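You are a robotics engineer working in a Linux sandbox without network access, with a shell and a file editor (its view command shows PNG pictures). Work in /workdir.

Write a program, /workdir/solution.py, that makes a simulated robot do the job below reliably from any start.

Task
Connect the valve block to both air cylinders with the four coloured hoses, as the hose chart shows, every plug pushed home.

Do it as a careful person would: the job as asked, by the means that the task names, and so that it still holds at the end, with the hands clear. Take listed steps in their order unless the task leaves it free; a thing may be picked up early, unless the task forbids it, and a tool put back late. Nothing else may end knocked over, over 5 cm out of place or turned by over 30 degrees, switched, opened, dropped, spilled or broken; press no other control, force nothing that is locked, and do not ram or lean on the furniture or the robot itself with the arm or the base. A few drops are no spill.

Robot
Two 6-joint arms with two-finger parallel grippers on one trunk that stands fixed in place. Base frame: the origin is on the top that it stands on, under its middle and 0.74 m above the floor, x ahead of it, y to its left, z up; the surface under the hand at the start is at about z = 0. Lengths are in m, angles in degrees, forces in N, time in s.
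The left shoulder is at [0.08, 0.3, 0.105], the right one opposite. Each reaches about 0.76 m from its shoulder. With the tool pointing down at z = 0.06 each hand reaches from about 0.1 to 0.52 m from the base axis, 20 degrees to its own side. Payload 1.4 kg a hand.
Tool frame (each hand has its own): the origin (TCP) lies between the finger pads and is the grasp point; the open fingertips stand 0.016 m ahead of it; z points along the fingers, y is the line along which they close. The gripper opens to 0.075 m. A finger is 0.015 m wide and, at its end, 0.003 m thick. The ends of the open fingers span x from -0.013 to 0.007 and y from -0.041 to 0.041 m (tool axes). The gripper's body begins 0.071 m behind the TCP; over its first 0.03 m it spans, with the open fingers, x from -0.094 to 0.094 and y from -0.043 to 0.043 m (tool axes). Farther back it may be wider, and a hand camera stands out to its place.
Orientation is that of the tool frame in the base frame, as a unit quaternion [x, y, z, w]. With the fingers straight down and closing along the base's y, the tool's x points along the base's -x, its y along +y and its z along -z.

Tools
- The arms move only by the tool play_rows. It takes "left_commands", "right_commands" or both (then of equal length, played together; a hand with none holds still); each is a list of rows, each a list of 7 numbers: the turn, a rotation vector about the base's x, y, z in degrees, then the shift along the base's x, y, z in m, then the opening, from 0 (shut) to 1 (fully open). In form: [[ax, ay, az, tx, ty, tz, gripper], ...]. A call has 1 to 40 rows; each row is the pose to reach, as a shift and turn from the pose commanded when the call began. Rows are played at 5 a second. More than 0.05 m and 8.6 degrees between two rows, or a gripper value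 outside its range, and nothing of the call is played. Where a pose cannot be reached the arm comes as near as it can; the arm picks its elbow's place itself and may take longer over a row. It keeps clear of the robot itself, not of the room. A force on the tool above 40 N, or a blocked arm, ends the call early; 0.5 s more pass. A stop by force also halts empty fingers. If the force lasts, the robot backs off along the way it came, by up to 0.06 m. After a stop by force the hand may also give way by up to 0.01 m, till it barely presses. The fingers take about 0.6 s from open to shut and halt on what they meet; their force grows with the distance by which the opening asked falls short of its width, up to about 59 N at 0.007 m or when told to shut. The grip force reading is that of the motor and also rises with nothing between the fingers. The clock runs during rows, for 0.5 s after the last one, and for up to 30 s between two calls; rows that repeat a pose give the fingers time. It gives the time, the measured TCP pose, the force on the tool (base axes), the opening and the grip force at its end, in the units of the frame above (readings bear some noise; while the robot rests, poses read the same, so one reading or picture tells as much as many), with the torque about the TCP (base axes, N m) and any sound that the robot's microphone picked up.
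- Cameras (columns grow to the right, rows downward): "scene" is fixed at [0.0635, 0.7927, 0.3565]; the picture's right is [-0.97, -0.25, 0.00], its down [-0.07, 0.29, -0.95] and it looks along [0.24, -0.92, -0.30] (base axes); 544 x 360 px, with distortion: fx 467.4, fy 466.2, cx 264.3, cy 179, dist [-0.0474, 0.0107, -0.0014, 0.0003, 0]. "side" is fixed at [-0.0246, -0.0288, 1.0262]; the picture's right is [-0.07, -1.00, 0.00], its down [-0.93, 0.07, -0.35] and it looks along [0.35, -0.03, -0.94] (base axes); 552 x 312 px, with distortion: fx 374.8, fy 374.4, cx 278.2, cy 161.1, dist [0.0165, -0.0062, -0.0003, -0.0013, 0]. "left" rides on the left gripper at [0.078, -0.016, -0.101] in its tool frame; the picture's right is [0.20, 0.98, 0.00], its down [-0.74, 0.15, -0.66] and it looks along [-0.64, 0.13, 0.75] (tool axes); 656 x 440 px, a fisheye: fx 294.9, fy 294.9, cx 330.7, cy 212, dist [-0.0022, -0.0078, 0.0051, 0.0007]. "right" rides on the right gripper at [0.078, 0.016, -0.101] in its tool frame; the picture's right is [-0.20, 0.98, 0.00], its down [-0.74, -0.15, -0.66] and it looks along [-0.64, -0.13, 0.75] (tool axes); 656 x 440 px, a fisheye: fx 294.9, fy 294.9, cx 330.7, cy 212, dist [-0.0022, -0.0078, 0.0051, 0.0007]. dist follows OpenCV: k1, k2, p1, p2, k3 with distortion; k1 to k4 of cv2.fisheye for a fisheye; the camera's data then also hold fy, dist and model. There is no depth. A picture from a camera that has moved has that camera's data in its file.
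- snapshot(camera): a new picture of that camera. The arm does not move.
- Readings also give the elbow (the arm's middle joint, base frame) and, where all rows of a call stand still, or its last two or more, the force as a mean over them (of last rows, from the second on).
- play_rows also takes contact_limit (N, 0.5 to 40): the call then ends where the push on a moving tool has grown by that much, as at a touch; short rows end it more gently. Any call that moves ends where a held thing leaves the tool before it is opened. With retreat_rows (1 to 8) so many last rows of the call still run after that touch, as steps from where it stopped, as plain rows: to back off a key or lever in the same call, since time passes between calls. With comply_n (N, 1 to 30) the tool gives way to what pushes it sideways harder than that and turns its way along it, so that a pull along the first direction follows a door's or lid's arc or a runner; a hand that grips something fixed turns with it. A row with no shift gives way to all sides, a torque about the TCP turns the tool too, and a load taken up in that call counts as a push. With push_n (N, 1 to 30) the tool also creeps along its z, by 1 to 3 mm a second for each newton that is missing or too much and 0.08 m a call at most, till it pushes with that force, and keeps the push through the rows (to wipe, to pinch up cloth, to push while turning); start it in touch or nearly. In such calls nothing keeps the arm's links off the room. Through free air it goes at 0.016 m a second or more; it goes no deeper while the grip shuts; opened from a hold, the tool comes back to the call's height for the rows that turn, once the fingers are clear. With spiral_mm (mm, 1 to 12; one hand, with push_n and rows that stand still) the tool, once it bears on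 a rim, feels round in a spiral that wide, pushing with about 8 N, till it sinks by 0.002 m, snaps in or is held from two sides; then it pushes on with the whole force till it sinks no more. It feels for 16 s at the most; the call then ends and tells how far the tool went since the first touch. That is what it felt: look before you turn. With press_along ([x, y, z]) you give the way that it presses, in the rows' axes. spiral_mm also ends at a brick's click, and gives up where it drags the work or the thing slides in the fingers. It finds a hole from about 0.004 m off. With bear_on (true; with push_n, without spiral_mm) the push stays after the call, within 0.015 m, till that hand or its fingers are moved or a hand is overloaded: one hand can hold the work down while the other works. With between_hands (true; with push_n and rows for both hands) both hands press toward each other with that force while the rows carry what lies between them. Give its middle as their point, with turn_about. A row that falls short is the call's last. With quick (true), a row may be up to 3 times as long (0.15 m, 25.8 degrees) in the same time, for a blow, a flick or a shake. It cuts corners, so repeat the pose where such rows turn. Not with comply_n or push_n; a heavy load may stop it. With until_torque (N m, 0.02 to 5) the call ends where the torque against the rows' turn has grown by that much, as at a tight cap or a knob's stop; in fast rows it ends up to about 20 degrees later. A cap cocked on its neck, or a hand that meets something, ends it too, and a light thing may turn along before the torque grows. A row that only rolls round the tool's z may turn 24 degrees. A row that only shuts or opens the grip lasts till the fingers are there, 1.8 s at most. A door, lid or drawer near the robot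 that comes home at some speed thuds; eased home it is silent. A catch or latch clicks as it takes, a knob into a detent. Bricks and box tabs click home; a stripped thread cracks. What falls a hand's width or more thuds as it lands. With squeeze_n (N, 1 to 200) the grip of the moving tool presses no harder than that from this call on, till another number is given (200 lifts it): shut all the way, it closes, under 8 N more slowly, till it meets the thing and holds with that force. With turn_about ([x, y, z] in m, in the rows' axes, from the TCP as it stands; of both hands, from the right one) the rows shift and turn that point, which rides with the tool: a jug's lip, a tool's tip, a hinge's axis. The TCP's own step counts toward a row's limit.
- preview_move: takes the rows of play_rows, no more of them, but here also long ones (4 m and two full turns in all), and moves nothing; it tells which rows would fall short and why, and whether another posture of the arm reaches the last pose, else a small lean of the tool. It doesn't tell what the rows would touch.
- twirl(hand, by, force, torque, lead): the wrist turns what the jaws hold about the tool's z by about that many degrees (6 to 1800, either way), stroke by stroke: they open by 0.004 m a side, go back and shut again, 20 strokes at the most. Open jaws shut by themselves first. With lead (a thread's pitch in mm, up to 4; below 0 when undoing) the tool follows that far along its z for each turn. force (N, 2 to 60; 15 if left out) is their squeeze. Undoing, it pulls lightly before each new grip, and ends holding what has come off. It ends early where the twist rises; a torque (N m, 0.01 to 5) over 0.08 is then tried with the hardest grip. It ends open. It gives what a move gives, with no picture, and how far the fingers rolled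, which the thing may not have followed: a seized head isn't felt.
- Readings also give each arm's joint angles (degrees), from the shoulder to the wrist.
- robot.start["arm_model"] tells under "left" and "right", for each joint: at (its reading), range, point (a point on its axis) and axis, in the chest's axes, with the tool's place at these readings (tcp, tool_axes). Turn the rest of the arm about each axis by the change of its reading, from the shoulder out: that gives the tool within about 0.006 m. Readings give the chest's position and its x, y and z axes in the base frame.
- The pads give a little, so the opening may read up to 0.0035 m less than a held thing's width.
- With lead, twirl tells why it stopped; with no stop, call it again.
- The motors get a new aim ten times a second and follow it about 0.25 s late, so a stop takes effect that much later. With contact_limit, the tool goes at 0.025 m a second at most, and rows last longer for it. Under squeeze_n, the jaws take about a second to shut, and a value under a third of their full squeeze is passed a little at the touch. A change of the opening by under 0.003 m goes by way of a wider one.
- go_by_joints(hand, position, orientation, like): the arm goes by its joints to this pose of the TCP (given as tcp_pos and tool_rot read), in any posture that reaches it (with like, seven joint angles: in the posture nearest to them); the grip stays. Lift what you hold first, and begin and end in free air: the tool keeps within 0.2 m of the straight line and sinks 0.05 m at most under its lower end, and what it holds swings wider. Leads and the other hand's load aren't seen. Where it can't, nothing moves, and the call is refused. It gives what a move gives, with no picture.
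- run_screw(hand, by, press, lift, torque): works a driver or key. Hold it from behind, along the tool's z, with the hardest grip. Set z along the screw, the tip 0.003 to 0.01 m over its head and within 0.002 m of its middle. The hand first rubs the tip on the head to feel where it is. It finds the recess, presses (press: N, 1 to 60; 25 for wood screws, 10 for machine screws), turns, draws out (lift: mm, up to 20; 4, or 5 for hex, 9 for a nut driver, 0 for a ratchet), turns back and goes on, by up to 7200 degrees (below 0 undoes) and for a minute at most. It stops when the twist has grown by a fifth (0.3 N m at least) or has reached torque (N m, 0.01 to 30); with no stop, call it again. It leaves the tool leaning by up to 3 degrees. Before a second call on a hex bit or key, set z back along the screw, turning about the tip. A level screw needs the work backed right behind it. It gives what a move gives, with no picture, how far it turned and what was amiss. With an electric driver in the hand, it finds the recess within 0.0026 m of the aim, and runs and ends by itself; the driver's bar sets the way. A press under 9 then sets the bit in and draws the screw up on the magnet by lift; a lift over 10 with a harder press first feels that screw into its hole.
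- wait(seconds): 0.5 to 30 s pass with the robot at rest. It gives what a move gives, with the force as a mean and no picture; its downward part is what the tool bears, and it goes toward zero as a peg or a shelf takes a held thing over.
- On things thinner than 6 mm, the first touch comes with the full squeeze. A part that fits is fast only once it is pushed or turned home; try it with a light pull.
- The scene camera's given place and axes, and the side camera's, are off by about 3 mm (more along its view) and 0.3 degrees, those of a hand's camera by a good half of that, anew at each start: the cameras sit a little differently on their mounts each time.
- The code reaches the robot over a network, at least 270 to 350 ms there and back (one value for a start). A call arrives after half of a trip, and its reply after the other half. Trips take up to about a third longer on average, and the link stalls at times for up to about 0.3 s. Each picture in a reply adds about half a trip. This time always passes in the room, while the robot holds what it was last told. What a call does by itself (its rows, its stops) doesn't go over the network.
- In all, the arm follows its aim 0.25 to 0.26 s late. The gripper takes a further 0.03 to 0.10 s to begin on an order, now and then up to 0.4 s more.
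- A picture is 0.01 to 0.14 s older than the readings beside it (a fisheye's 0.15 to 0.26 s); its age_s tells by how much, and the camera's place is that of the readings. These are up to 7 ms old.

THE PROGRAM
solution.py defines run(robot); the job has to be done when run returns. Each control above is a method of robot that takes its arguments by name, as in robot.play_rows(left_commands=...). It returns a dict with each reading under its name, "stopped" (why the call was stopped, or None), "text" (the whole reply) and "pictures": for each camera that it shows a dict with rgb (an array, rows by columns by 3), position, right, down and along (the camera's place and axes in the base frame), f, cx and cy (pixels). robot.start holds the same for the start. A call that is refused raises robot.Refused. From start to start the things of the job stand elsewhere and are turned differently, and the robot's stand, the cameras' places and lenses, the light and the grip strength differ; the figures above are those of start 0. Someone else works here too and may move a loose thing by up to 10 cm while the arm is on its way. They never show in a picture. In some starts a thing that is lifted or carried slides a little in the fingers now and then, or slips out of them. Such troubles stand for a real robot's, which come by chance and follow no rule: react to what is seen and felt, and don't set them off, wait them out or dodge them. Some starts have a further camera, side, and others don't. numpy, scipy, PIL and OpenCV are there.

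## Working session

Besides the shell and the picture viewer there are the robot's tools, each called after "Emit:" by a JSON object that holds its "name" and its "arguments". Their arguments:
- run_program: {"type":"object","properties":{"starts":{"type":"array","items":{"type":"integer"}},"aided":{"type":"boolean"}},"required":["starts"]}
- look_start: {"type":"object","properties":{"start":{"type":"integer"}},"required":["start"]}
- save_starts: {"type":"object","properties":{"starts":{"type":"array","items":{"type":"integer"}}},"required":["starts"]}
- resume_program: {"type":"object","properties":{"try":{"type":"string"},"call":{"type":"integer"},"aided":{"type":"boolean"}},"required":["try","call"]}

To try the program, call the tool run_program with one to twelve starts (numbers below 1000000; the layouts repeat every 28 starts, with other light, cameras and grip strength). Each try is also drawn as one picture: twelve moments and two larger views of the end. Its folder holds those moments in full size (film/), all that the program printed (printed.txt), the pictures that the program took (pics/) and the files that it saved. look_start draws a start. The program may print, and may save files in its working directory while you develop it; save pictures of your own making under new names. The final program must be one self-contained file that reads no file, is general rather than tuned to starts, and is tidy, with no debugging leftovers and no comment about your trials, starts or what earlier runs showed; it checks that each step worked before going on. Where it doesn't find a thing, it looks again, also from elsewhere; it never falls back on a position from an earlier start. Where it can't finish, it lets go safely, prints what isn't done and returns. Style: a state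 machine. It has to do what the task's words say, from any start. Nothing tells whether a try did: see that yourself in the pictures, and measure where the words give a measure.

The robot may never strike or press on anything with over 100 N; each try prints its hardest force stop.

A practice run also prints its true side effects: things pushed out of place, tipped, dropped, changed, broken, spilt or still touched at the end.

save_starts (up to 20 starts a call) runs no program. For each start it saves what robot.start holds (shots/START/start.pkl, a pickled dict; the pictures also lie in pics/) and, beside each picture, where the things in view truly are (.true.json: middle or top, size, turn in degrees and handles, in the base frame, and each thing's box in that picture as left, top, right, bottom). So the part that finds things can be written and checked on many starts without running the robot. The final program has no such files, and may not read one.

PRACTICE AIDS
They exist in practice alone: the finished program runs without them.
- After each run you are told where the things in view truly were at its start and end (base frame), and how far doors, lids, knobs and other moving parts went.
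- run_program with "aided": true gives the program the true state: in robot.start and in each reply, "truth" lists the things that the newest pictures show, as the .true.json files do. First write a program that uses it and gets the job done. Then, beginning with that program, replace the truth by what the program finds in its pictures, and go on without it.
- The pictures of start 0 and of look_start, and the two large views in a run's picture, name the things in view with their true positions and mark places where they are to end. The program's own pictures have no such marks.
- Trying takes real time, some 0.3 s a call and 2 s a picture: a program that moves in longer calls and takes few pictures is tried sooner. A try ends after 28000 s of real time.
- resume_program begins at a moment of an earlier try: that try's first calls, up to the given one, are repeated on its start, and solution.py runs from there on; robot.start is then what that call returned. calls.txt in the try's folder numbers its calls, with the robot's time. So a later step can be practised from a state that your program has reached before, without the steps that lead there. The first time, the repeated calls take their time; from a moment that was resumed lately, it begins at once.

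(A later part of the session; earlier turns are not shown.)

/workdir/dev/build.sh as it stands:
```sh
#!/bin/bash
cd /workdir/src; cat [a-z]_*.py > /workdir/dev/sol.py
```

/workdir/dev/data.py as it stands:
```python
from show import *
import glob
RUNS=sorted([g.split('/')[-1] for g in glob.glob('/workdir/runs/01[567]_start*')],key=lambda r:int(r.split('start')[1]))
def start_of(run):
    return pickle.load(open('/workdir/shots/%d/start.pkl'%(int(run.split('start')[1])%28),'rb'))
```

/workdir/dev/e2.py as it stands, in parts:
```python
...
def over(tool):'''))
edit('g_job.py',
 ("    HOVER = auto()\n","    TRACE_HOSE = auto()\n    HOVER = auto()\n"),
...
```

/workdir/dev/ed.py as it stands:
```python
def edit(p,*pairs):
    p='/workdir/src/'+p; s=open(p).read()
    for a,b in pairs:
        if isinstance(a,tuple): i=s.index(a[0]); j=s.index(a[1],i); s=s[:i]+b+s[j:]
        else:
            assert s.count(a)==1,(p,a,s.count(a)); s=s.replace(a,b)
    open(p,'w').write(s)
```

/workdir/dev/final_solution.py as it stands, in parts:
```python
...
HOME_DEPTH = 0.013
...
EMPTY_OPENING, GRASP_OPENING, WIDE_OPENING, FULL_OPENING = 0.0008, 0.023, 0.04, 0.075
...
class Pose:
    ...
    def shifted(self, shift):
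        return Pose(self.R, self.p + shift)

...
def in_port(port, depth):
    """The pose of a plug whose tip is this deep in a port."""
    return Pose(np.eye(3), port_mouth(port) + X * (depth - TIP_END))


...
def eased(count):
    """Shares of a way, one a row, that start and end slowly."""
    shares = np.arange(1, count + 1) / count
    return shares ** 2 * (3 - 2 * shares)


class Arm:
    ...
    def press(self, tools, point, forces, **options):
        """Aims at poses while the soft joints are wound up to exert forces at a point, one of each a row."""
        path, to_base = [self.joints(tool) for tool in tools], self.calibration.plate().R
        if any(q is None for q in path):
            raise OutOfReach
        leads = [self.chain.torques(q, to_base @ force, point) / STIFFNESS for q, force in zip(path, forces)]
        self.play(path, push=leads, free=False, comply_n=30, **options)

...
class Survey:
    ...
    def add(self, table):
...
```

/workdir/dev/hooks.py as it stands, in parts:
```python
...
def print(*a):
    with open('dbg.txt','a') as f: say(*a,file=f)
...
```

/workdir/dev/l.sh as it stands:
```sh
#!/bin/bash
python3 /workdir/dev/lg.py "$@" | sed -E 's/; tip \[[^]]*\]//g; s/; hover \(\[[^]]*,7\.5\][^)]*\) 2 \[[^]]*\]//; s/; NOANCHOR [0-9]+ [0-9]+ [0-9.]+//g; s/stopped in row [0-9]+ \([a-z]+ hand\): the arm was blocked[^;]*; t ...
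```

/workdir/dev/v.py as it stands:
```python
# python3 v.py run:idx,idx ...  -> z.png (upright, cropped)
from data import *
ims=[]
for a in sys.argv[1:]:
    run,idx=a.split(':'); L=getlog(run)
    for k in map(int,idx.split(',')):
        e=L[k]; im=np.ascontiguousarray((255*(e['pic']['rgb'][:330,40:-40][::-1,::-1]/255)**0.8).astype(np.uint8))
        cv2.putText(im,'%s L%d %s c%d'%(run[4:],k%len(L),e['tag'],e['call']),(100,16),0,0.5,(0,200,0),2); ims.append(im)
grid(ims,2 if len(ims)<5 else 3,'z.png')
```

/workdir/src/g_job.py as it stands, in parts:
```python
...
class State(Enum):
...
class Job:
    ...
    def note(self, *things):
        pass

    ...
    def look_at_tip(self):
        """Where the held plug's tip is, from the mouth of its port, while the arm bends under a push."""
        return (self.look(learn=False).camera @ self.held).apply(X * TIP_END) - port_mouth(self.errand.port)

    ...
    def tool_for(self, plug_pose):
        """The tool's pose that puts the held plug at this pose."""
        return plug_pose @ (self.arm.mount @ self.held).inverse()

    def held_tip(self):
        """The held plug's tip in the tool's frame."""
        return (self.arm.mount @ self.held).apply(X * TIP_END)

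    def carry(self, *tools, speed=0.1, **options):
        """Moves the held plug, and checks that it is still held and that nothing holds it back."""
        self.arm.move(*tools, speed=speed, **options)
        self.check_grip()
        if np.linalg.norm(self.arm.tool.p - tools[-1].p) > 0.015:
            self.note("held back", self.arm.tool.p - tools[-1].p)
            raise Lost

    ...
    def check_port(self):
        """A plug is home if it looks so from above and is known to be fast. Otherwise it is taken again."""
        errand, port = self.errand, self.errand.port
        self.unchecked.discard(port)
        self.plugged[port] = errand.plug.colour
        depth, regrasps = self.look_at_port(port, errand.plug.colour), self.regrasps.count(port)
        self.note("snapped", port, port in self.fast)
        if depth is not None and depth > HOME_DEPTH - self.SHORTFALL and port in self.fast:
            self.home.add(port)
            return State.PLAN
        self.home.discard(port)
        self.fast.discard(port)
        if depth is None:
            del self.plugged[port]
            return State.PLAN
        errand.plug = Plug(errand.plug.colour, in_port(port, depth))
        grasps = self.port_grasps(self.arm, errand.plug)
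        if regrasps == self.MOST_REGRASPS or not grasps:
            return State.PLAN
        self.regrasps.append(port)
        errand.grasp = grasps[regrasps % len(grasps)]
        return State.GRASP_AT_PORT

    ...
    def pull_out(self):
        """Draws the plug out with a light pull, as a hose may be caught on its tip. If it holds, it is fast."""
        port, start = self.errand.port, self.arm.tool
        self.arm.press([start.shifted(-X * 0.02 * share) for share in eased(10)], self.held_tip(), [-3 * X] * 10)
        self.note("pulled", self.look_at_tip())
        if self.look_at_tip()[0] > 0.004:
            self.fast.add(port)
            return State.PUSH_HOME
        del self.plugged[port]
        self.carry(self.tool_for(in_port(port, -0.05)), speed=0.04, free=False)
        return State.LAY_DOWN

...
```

```bash
cd /workdir/dev; head -3 ../solution.py; W=900 bash l.sh 044_start2123 044_start9 044_start13 | grep -v "^\(left\|right\) [a-z*]*([^)]*) [0-9/-]* -> [^;]*$"
```

```text
import sys; sys.path.insert(0,'/workdir/dev')
from hooks import *
class Staged(Job):
== 044_start2123
start
left blu(-103,61,28|0.98) 22/6/0 -> 2 L17; STAGE short; port 2 0.98 7.6; snapped 2 False; free fit 0.77 0.92 [6.4,0.8,1.0,0.2,-2.1,2.6]; pulled [-20.7,3.5,-13.0]
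left blu(-137,142,51|1.00) 22/6/0 -> A L42; STAGE unheard; snapped A False; pulled [11.5,0.5,2.7]; push 14 16.2 False; push 18 17.2 False; ## 177 398.5 BLOCKED; slipped 13.6; EXC push_home Lost; RESYNC True [ 0. 0.2 -1.3 -0.3 0.6 0.5]
right yel(-168,-49,-23|1.00) 22/6/0 -> D L125; hooked True; STAGE hook; held 0.72 [-3.7,0.6,0.5,0.3,0.9,0.9]; held 0.88 [5.1,-0.8,-0.7,-0.1,-1.4,0.9]; push 14 14.0 False; ## 456 1016.7 BLOCKED; slipped 13.4; EXC push_home Lost; RESYNC True [-0.4 -0.5 -0.5 -2.3 1.4 -0. ]; port D 0.91 4.4; snapped D False; free fit 0.56 0.73 [-3.3,0.1,0.7,0.8,-0.8,9.0]; push 14 16.1 False; ## 468 1040.8 BLOCKED; slipped 13.5; EXC push_home Lost; RESYNC True [-0.6 -1.4 0.3 -2.8 0.8 -0.2]; port D 0.92 6.4; snapped D False; push 14 9.4 False; rock 10.4 False; pull 2.9; held back [16.5,1.2,-1.0]; EXC back_out Lost; port D 0.98 10.4; snapped D False; first fit 0.76 [-0.8,0.2,10.2] 5.7; pulled [-28.8,-6.0,-8.8]
right yel(-134,-225,-52|0.99) 22/6/0 -> D L148; STAGE under
right yel(-127,-45,-32|1.00) 22/6/0 -> D L155; push 14 12.6 False; rock 16.3 True
== 044_start9
start
right bla(-83,-72,6|0.98) 22/6/0 -> C L5; STAGE short; port C 0.95 7.2; snapped C False; free fit 0.70 0.86 [-1.6,0.6,0.1,0.6,-0.6,6.1]; pulled [-25.6,-7.1,-10.6]
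left bla(-163,-31,-13|0.96) 22/6/0 -> 4 L21; STAGE unheard; snapped 4 False; pulled [11.5,0.4,2.6]; push 14 17.2 False; push 18 18.5 False; ## 108 246.6 BLOCKED; slipped 13.4; EXC push_home Lost; RESYNC True [-0.1 0.1 -0.4 -0.6 2.4 0.3]
right red(-44,-208,-37|0.75) 22/6/0 -> ([-140,-220],0) L72; down [-0.3,-2.1,-0.6]
right yel(-142,-14,-4|1.00) 22/6/0 -> D L90; STAGE hook; push 14 14.1 False; push 18 15.9 False; ## 336 785.7 BLOCKED; slipped 13.4; EXC push_home Lost; RESYNC True [-0.2 -0.8 0.4 -2.6 1.5 -0. ]; port D 0.83 2.0; snapped D False; push 14 6.7 False; rock 8.1 False; pull 0.1; held 0.62 [-10.2,1.6,1.4,0.5,2.5,0.4]; held back [15.4,1.0,5.9]; EXC back_out Lost; port D 0.98 10.4; snapped D False; first fit 0.70 [-2.1,-0.2,12.3] 5.7; push 14 15.2 False; rock 15.5 False; ## 374 866.2 BLOCKED; slipped 13.8; EXC push_home Lost; RESYNC True [-0.3 -0.5 0. -1.2 0.9 -0.3]; port D 0.98 10.4; snapped D False; first fit 0.59 [-0.9,-0.1,11.3] 3.8; pulled [-28.0,-6.3,-8.5]
left yel(-187,-194,-81|1.00) 22/6/0 -> ([-130,-160],0) L126; hooked True
right yel(-126,-164,-50|0.86) 22/6/0 -> D L132; free fit 0.61 0.72 [0.1,0.0,-0.0,-0.3,-0.1,-1.2]; STAGE under
== 044_start13
start
right bla(-76,-46,20|0.99) 22/6/0 -> 4 L5; first fit 0.96 [4.6,0.0,8.7] 0.0; STAGE short; port 4 1.02 7.2; snapped 4 False; free fit 0.64 0.91 [-1.6,0.3,0.2,0.4,-0.6,7.6]; pulled [9.0,-0.3,-1.9]
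right bla(-51,-124,6|0.97) 22/6/0 -> C L18; STAGE unheard; snapped C False; pulled [11.1,-0.3,2.6]; push 14 15.3 False; push 18 16.5 False; ## 98 208.8 BLOCKED; slipped 13.1; EXC push_home Lost; RESYNC True [-0.1 0.2 -1. -0.6 0.4 0.5]
left yel(-48,233,27|0.90) 10/-8/0 -> ([-110,250],0) L31; down [-0.1,-0.7,3.5]
left blu(-63,61,23|0.97) 22/6/0 -> 2 L37; free fit 0.77 0.87 [-0.8,-0.1,-0.1,-0.2,-0.2,2.3]; first fit 0.87 [-3.8,0.2,13.0] 0.7
left yel(-194,-182,-81|1.00) 22/6/0 -> ([-230,-150],0) L94; hooked True
right yel(-154,-144,-12|0.99) 22/6/0 -> D L110; down [0.9,1.2,2.8]; hooked True; STAGE hook
left red(-167,-68,-81|0.96) 22/6/0 -> 1 L143; grip 14.0
```

```bash
cd /workdir/dev; for r in 2123 9 13; do echo == $r; sed -n '/STAGE under/,$p' ../runs/044_start$r/dbg.txt | grep "DO\|hooked\|hover" | head -5 | cut -c1-110; done; grep -n "STAGE hook" -A12 ../runs/044_start13/dbg.txt | cut -c1-80;  python3 v.py 044_start2123:155,156,157,158,159,-1 044_start9:137,138,139,140,141,142
```

```text
== 2123
DO right yel(-127,-45,-32|1.00) 22/6/0 -> D call 529 look 155 t 1174 cpu 0.4
   hover ([-127.8, -47.4, 7.5] -31.28 0.98) 2 [2.2, -1.1, 0.0]
   hooked False
== 9
DO right yel(-127,-51,-38|0.98) 22/6/0 -> D call 483 look 139 t 1129 cpu 0.4
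   hover ([-125.3, -55.4, 7.5] -37.26 0.90) 2 [-0.6, 0.7, 0.0]
   hooked False
DO right red(-141,-221,0|0.94) 22/6/0 -> ([-140.0, 20.0], 0) call 512 look 147 t 1190 cpu 2.8
   hover ([-141.7, -222.3, 7.5] 2.64 0.85) 2 [0.1, 0.8, 0.0]
== 13
266:STAGE hook
267-    look 114 r 54 0.93 [0.1 0.1 0.1] [-0.2  0.4 -0.1]
268-    look 115 r 105 0.91 [ 0.1 -0.  -0. ] [0.3 0.2 0.3]
269-    look 116 r 101 0.62 [-0.   0.1  0.1] [-0.5  0.   0. ]
270-   held 0.79 [1.5, -0.3, -0.2, 0.0, -0.4, 0.5]
271-    look 117 r 101 0.8 [-0.2  0.1 -0. ] [-0.4 -0.2 -0.1]
272-   held 0.75 [0.3, -0.1, -0.0, 0.1, 0.0, 0.5]
273-  LOOK 118 r 84 0.74 [-0.3  0.  -0.6] [-2.   2.  -0.7]
274-   tip [6.1, 0.1, -0.4]
275-   push 14 17.2mm True
276-   pull 10.1mm
277-    look 119 r 102 0.71 [-0.1  0.1 -0. ] [ 0.1 -0.2 -0.8]
278-   port D 0.98 13.6mm
```

View /workdir/dev/z.png

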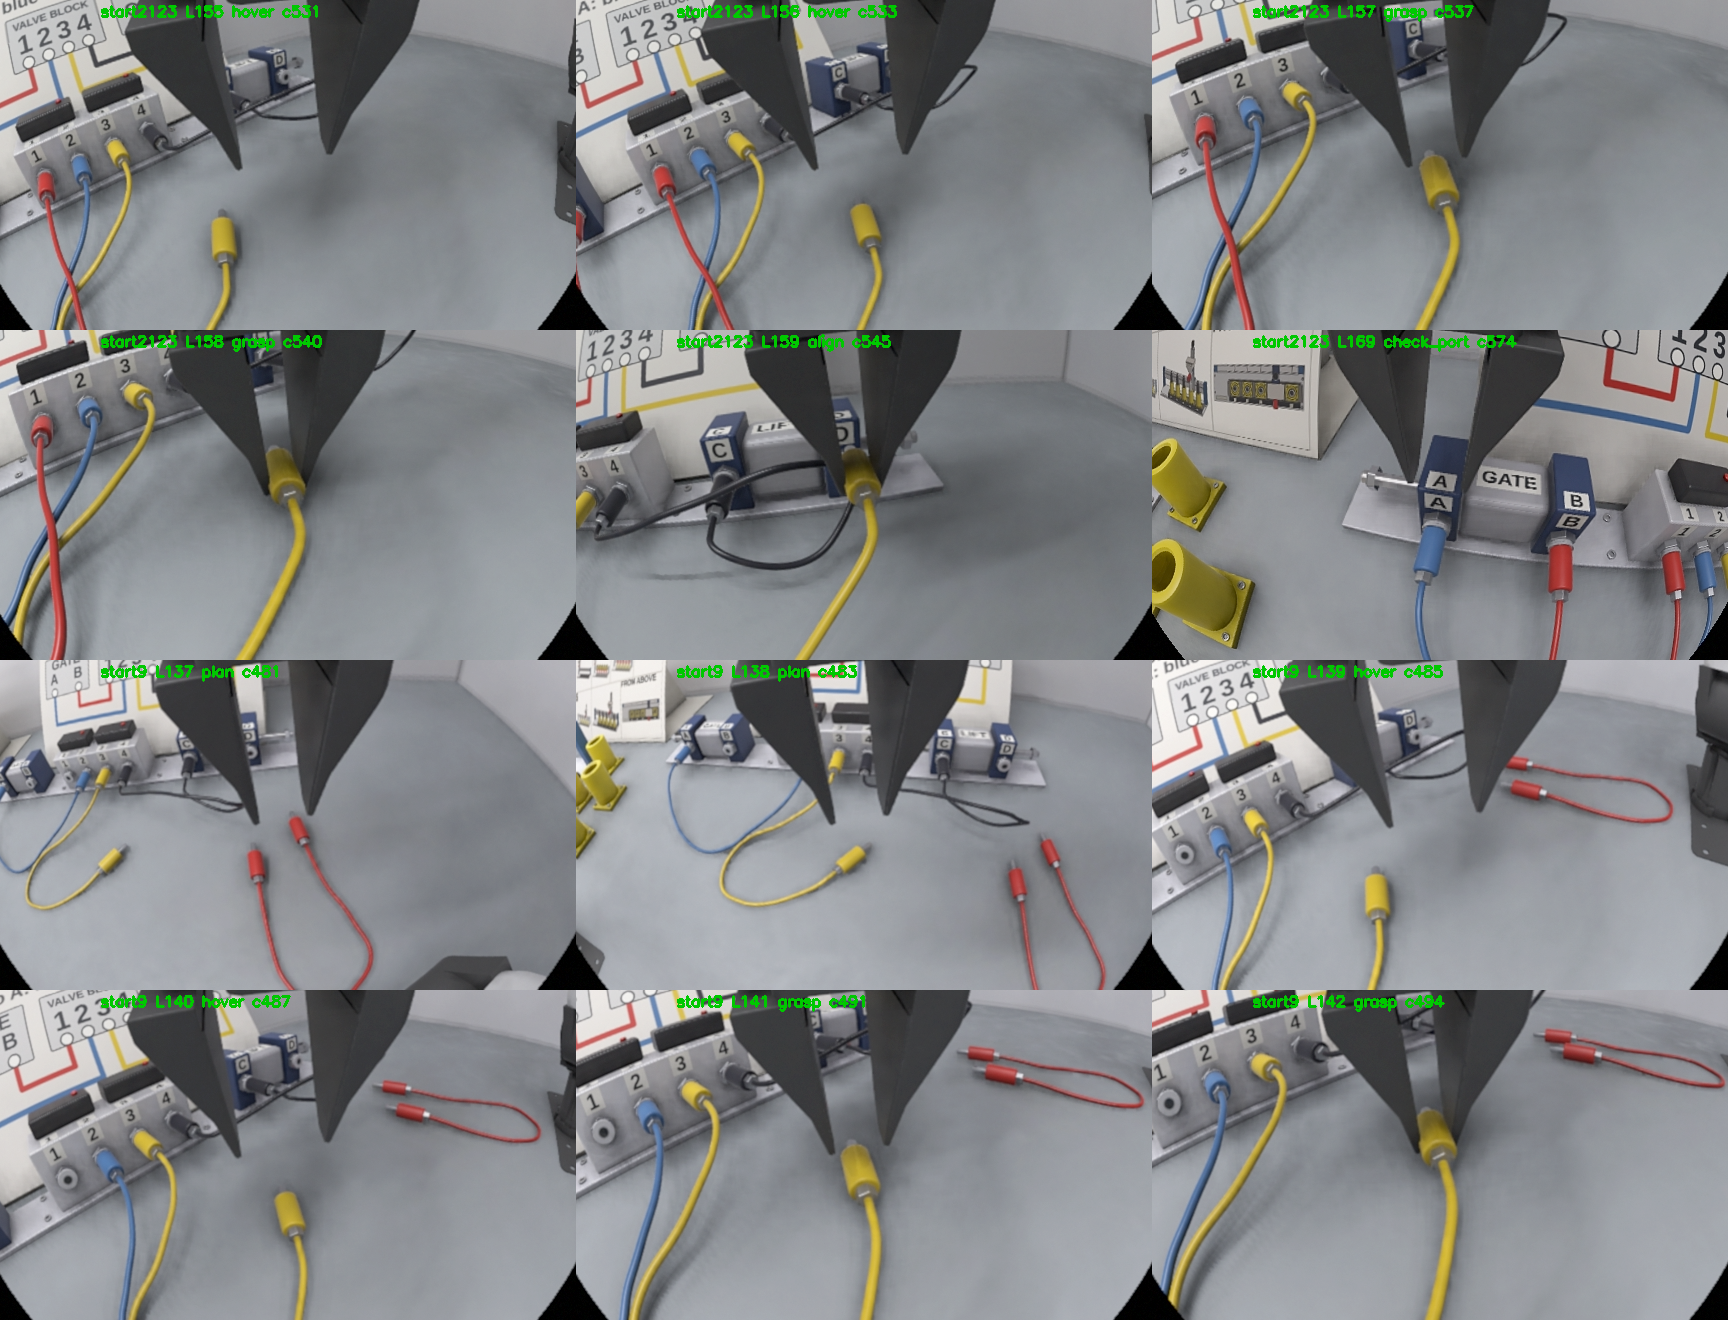

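```bash
cd /workdir/dev; python3 - <<'E'
from ed import edit
edit('g_job.py',
(('''        """Draws the plug out with a light pull''','''        del self.plugged[port]
        self.carry(self.tool_for(in_port(port, -0.05))'''),
'''        """Draws the plug out with a light pull, as a hose may be caught on its tip. If it stays home, it is fast."""
        port, start = self.errand.port, self.arm.tool
        self.arm.press([start.shifted(-X * 0.02 * share) for share in eased(10)], self.held_tip(), [-3 * X] * 10)
        depth = self.look_at_tip()[0]
        self.note("pulled", depth)
        if depth > HOME_DEPTH - 0.003:
            self.fast.add(port)
        if depth > 0.004:
            return State.PUSH_HOME
'''))
E
bash build.sh; python3 final.py; cp final_solution.py ../solution.py; cp final_solution.py ../bak/solution_045.py; cp -r ../src ../bak/src_045; cd ..; python3 -c "import solution; print('ok')"; rm -rf __pycache__; grep -n "note(\|open(\|truth\|pickle\|stats" solution.py; sed -n '/    def lift/,/    def lay_down/p;/    def let_go/,$p' solution.py
```

```text
unused ['_', '__init__', '__matmul__', 'align', 'back_out', 'check_port', 'find_plate', 'grasp_at_port', 'hover', 'inspect', 'lay_down', 'let_go', 'lift', 'plan', 'pull_out', 'push_home', 'read_chart', 'trace_hose']
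1970 lines; long: []
ok
    def lift(self):
        """Draws the plug back from under whatever lies over its tip, farther if a hose is there, and lifts it."""
        plug, tool, tug = self.errand.plug, self.arm.tool, self.errand.grasp.tug
        hooked = self.survey.clutter(plug.colour, plug.pose.apply(Planner.FOOTPRINT + X * TIP_END)) > 0.05 and not tug
        near = -0.02 * plug.pose.R[:, 0]
        near[0] -= max(0.03 * tug, plug.pose.apply(X * TIP_END)[0] + near[0] + 0.012)
        far = near - 0.025 * hooked * plug.pose.R[:, 0]
        back = next((way for way in (far, near) if self.arm.reaches(tool.shifted(way))), np.zeros(3))
        self.carry(tool.shifted(back + Z * 0.005), tool.shifted(back).at_height(self.CARRY_Z), free=False)
        return State.ALIGN if self.errand.port else State.LAY_DOWN

    def lay_down(self):
    def let_go(self):
        """Opens the fingers, at the port or else low over the table, and takes the hand up."""
        arm, errand = self.arm, self.errand
        at_port = errand and errand.port and self.held and np.linalg.norm(
            arm.tool.apply(self.held_tip()) - port_mouth(errand.port) - X * HOME_DEPTH) < 0.016
        if at_port and arm.snapped:
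            self.fast.add(errand.port)
        if arm.aim == 0 and arm.opening > EMPTY_OPENING and arm.tool.p[2] > 0.03 and not at_port:
            back = arm.tool.shifted(-X * max(0.0, arm.tool.p[0] + 0.07))
            with suppress(OutOfReach):
                arm.move(back, back.at_height(0.024), speed=0.06, free=False)
        if arm.aim < GRASP_OPENING:
            tight = at_port or self.planner.collides(arm.tool, self.plugged, opening=WIDE_OPENING)
            arm.grip(GRASP_OPENING if tight else WIDE_OPENING)
        self.held = None
        arm.rise(self.CLEAR_Z)
        return State.CHECK_PORT if at_port else State.PLAN

    def check_port(self):
        """A plug is home if it looks so from above and is known to be fast. Otherwise it is taken again."""
        errand, port = self.errand, self.errand.port
        self.unchecked.discard(port)
        self.plugged[port] = errand.plug.colour
        depth, regrasps = self.look_at_port(port, errand.plug.colour), self.regrasps.count(port)
        if depth is not None and depth > HOME_DEPTH - self.SHORTFALL and port in self.fast:
            self.home.add(port)
            return State.PLAN
        self.home.discard(port)
        self.fast.discard(port)
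        if depth is None:
            del self.plugged[port]
            return State.PLAN
        errand.plug = Plug(errand.plug.colour, in_port(port, depth))
        grasps = self.port_grasps(self.arm, errand.plug)
        if regrasps == self.MOST_REGRASPS or not grasps:
            return State.PLAN
        self.regrasps.append(port)
        errand.grasp = grasps[regrasps % len(grasps)]
        return State.GRASP_AT_PORT

    def grasp_at_port(self):
        """Takes a plug that isn't home: twice to push it again, the third time to draw it out."""
        arm, errand = self.arm, self.errand
        tool = errand.grasp.tool(errand.plug.pose)
        arm.move(over(tool), tool.shifted(Z * 0.02))
        self.look()
        arm.settle(tool.shifted(Z * 0.02), np.array([0.002, 0.001, 0.004]), 2)
        arm.move(tool, speed=0.04)
        self.shut_on(errand.plug)
        return State.PUSH_HOME if self.regrasps.count(errand.port) % 3 else State.PULL_OUT

    def pull_out(self):
        """Draws the plug out with a light pull, as a hose may be caught on its tip. If it stays home, it is fast."""
        port, start = self.errand.port, self.arm.tool
        self.arm.press([start.shifted(-X * 0.02 * share) for share in eased(10)], self.held_tip(), [-3 * X] * 10)
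        depth = self.look_at_tip()[0]
        if depth > HOME_DEPTH - 0.003:
            self.fast.add(port)
        if depth > 0.004:
            return State.PUSH_HOME
        del self.plugged[port]
        self.carry(self.tool_for(in_port(port, -0.05)), speed=0.04, free=False)
        return State.LAY_DOWN

    def inspect(self):
        """When there is nothing more to do, has every port looked at once more."""
        if not self.unchecked:
            return State.FINISH
        port = min(self.unchecked, key=lambda p: abs(PORT_Y[p] - self.arm.tool.p[1]))
        colour = next(colour for colour, ports in self.chart.items() if port in ports)
        plug = Plug(colour, in_port(port, HOME_DEPTH))
        self.use(max(self.both_arms(), key=lambda arm: len(self.port_grasps(arm, plug))))
        self.errand = Errand(self.arm, plug, Grasp(22), port)
        return State.CHECK_PORT

    def finish(self):
        with suppress(OutOfReach):
            self.to_base_pose(*self.PARK)
        for colour, ports in self.chart.items():
            for port in sorted(set(ports) - self.home):
                print(f"Not done: the {colour} hose is not home in port {port}.")


def run(robot):
    Job(robot).run()
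```

```bash
cd /workdir/dev; python3 - <<'E'
from ed import edit
edit('g_job.py',('        if arm.aim == 0 and arm.opening > EMPTY_OPENING','        if self.held and arm.opening > EMPTY_OPENING'))
E
bash build.sh; python3 final.py; cp final_solution.py ../solution.py; cp final_solution.py ../bak/solution_045.py; rm -rf ../bak/src_045; cp -r ../src ../bak/src_045; md5sum ../solution.py
```

```text
unused ['_', '__init__', '__matmul__', 'align', 'back_out', 'check_port', 'find_plate', 'grasp_at_port', 'hover', 'inspect', 'lay_down', 'let_go', 'lift', 'plan', 'pull_out', 'push_home', 'read_chart', 'trace_hose']
1970 lines; long: []
663f306522c9b9ec0c44e81cd9593c39  ../solution.py
```

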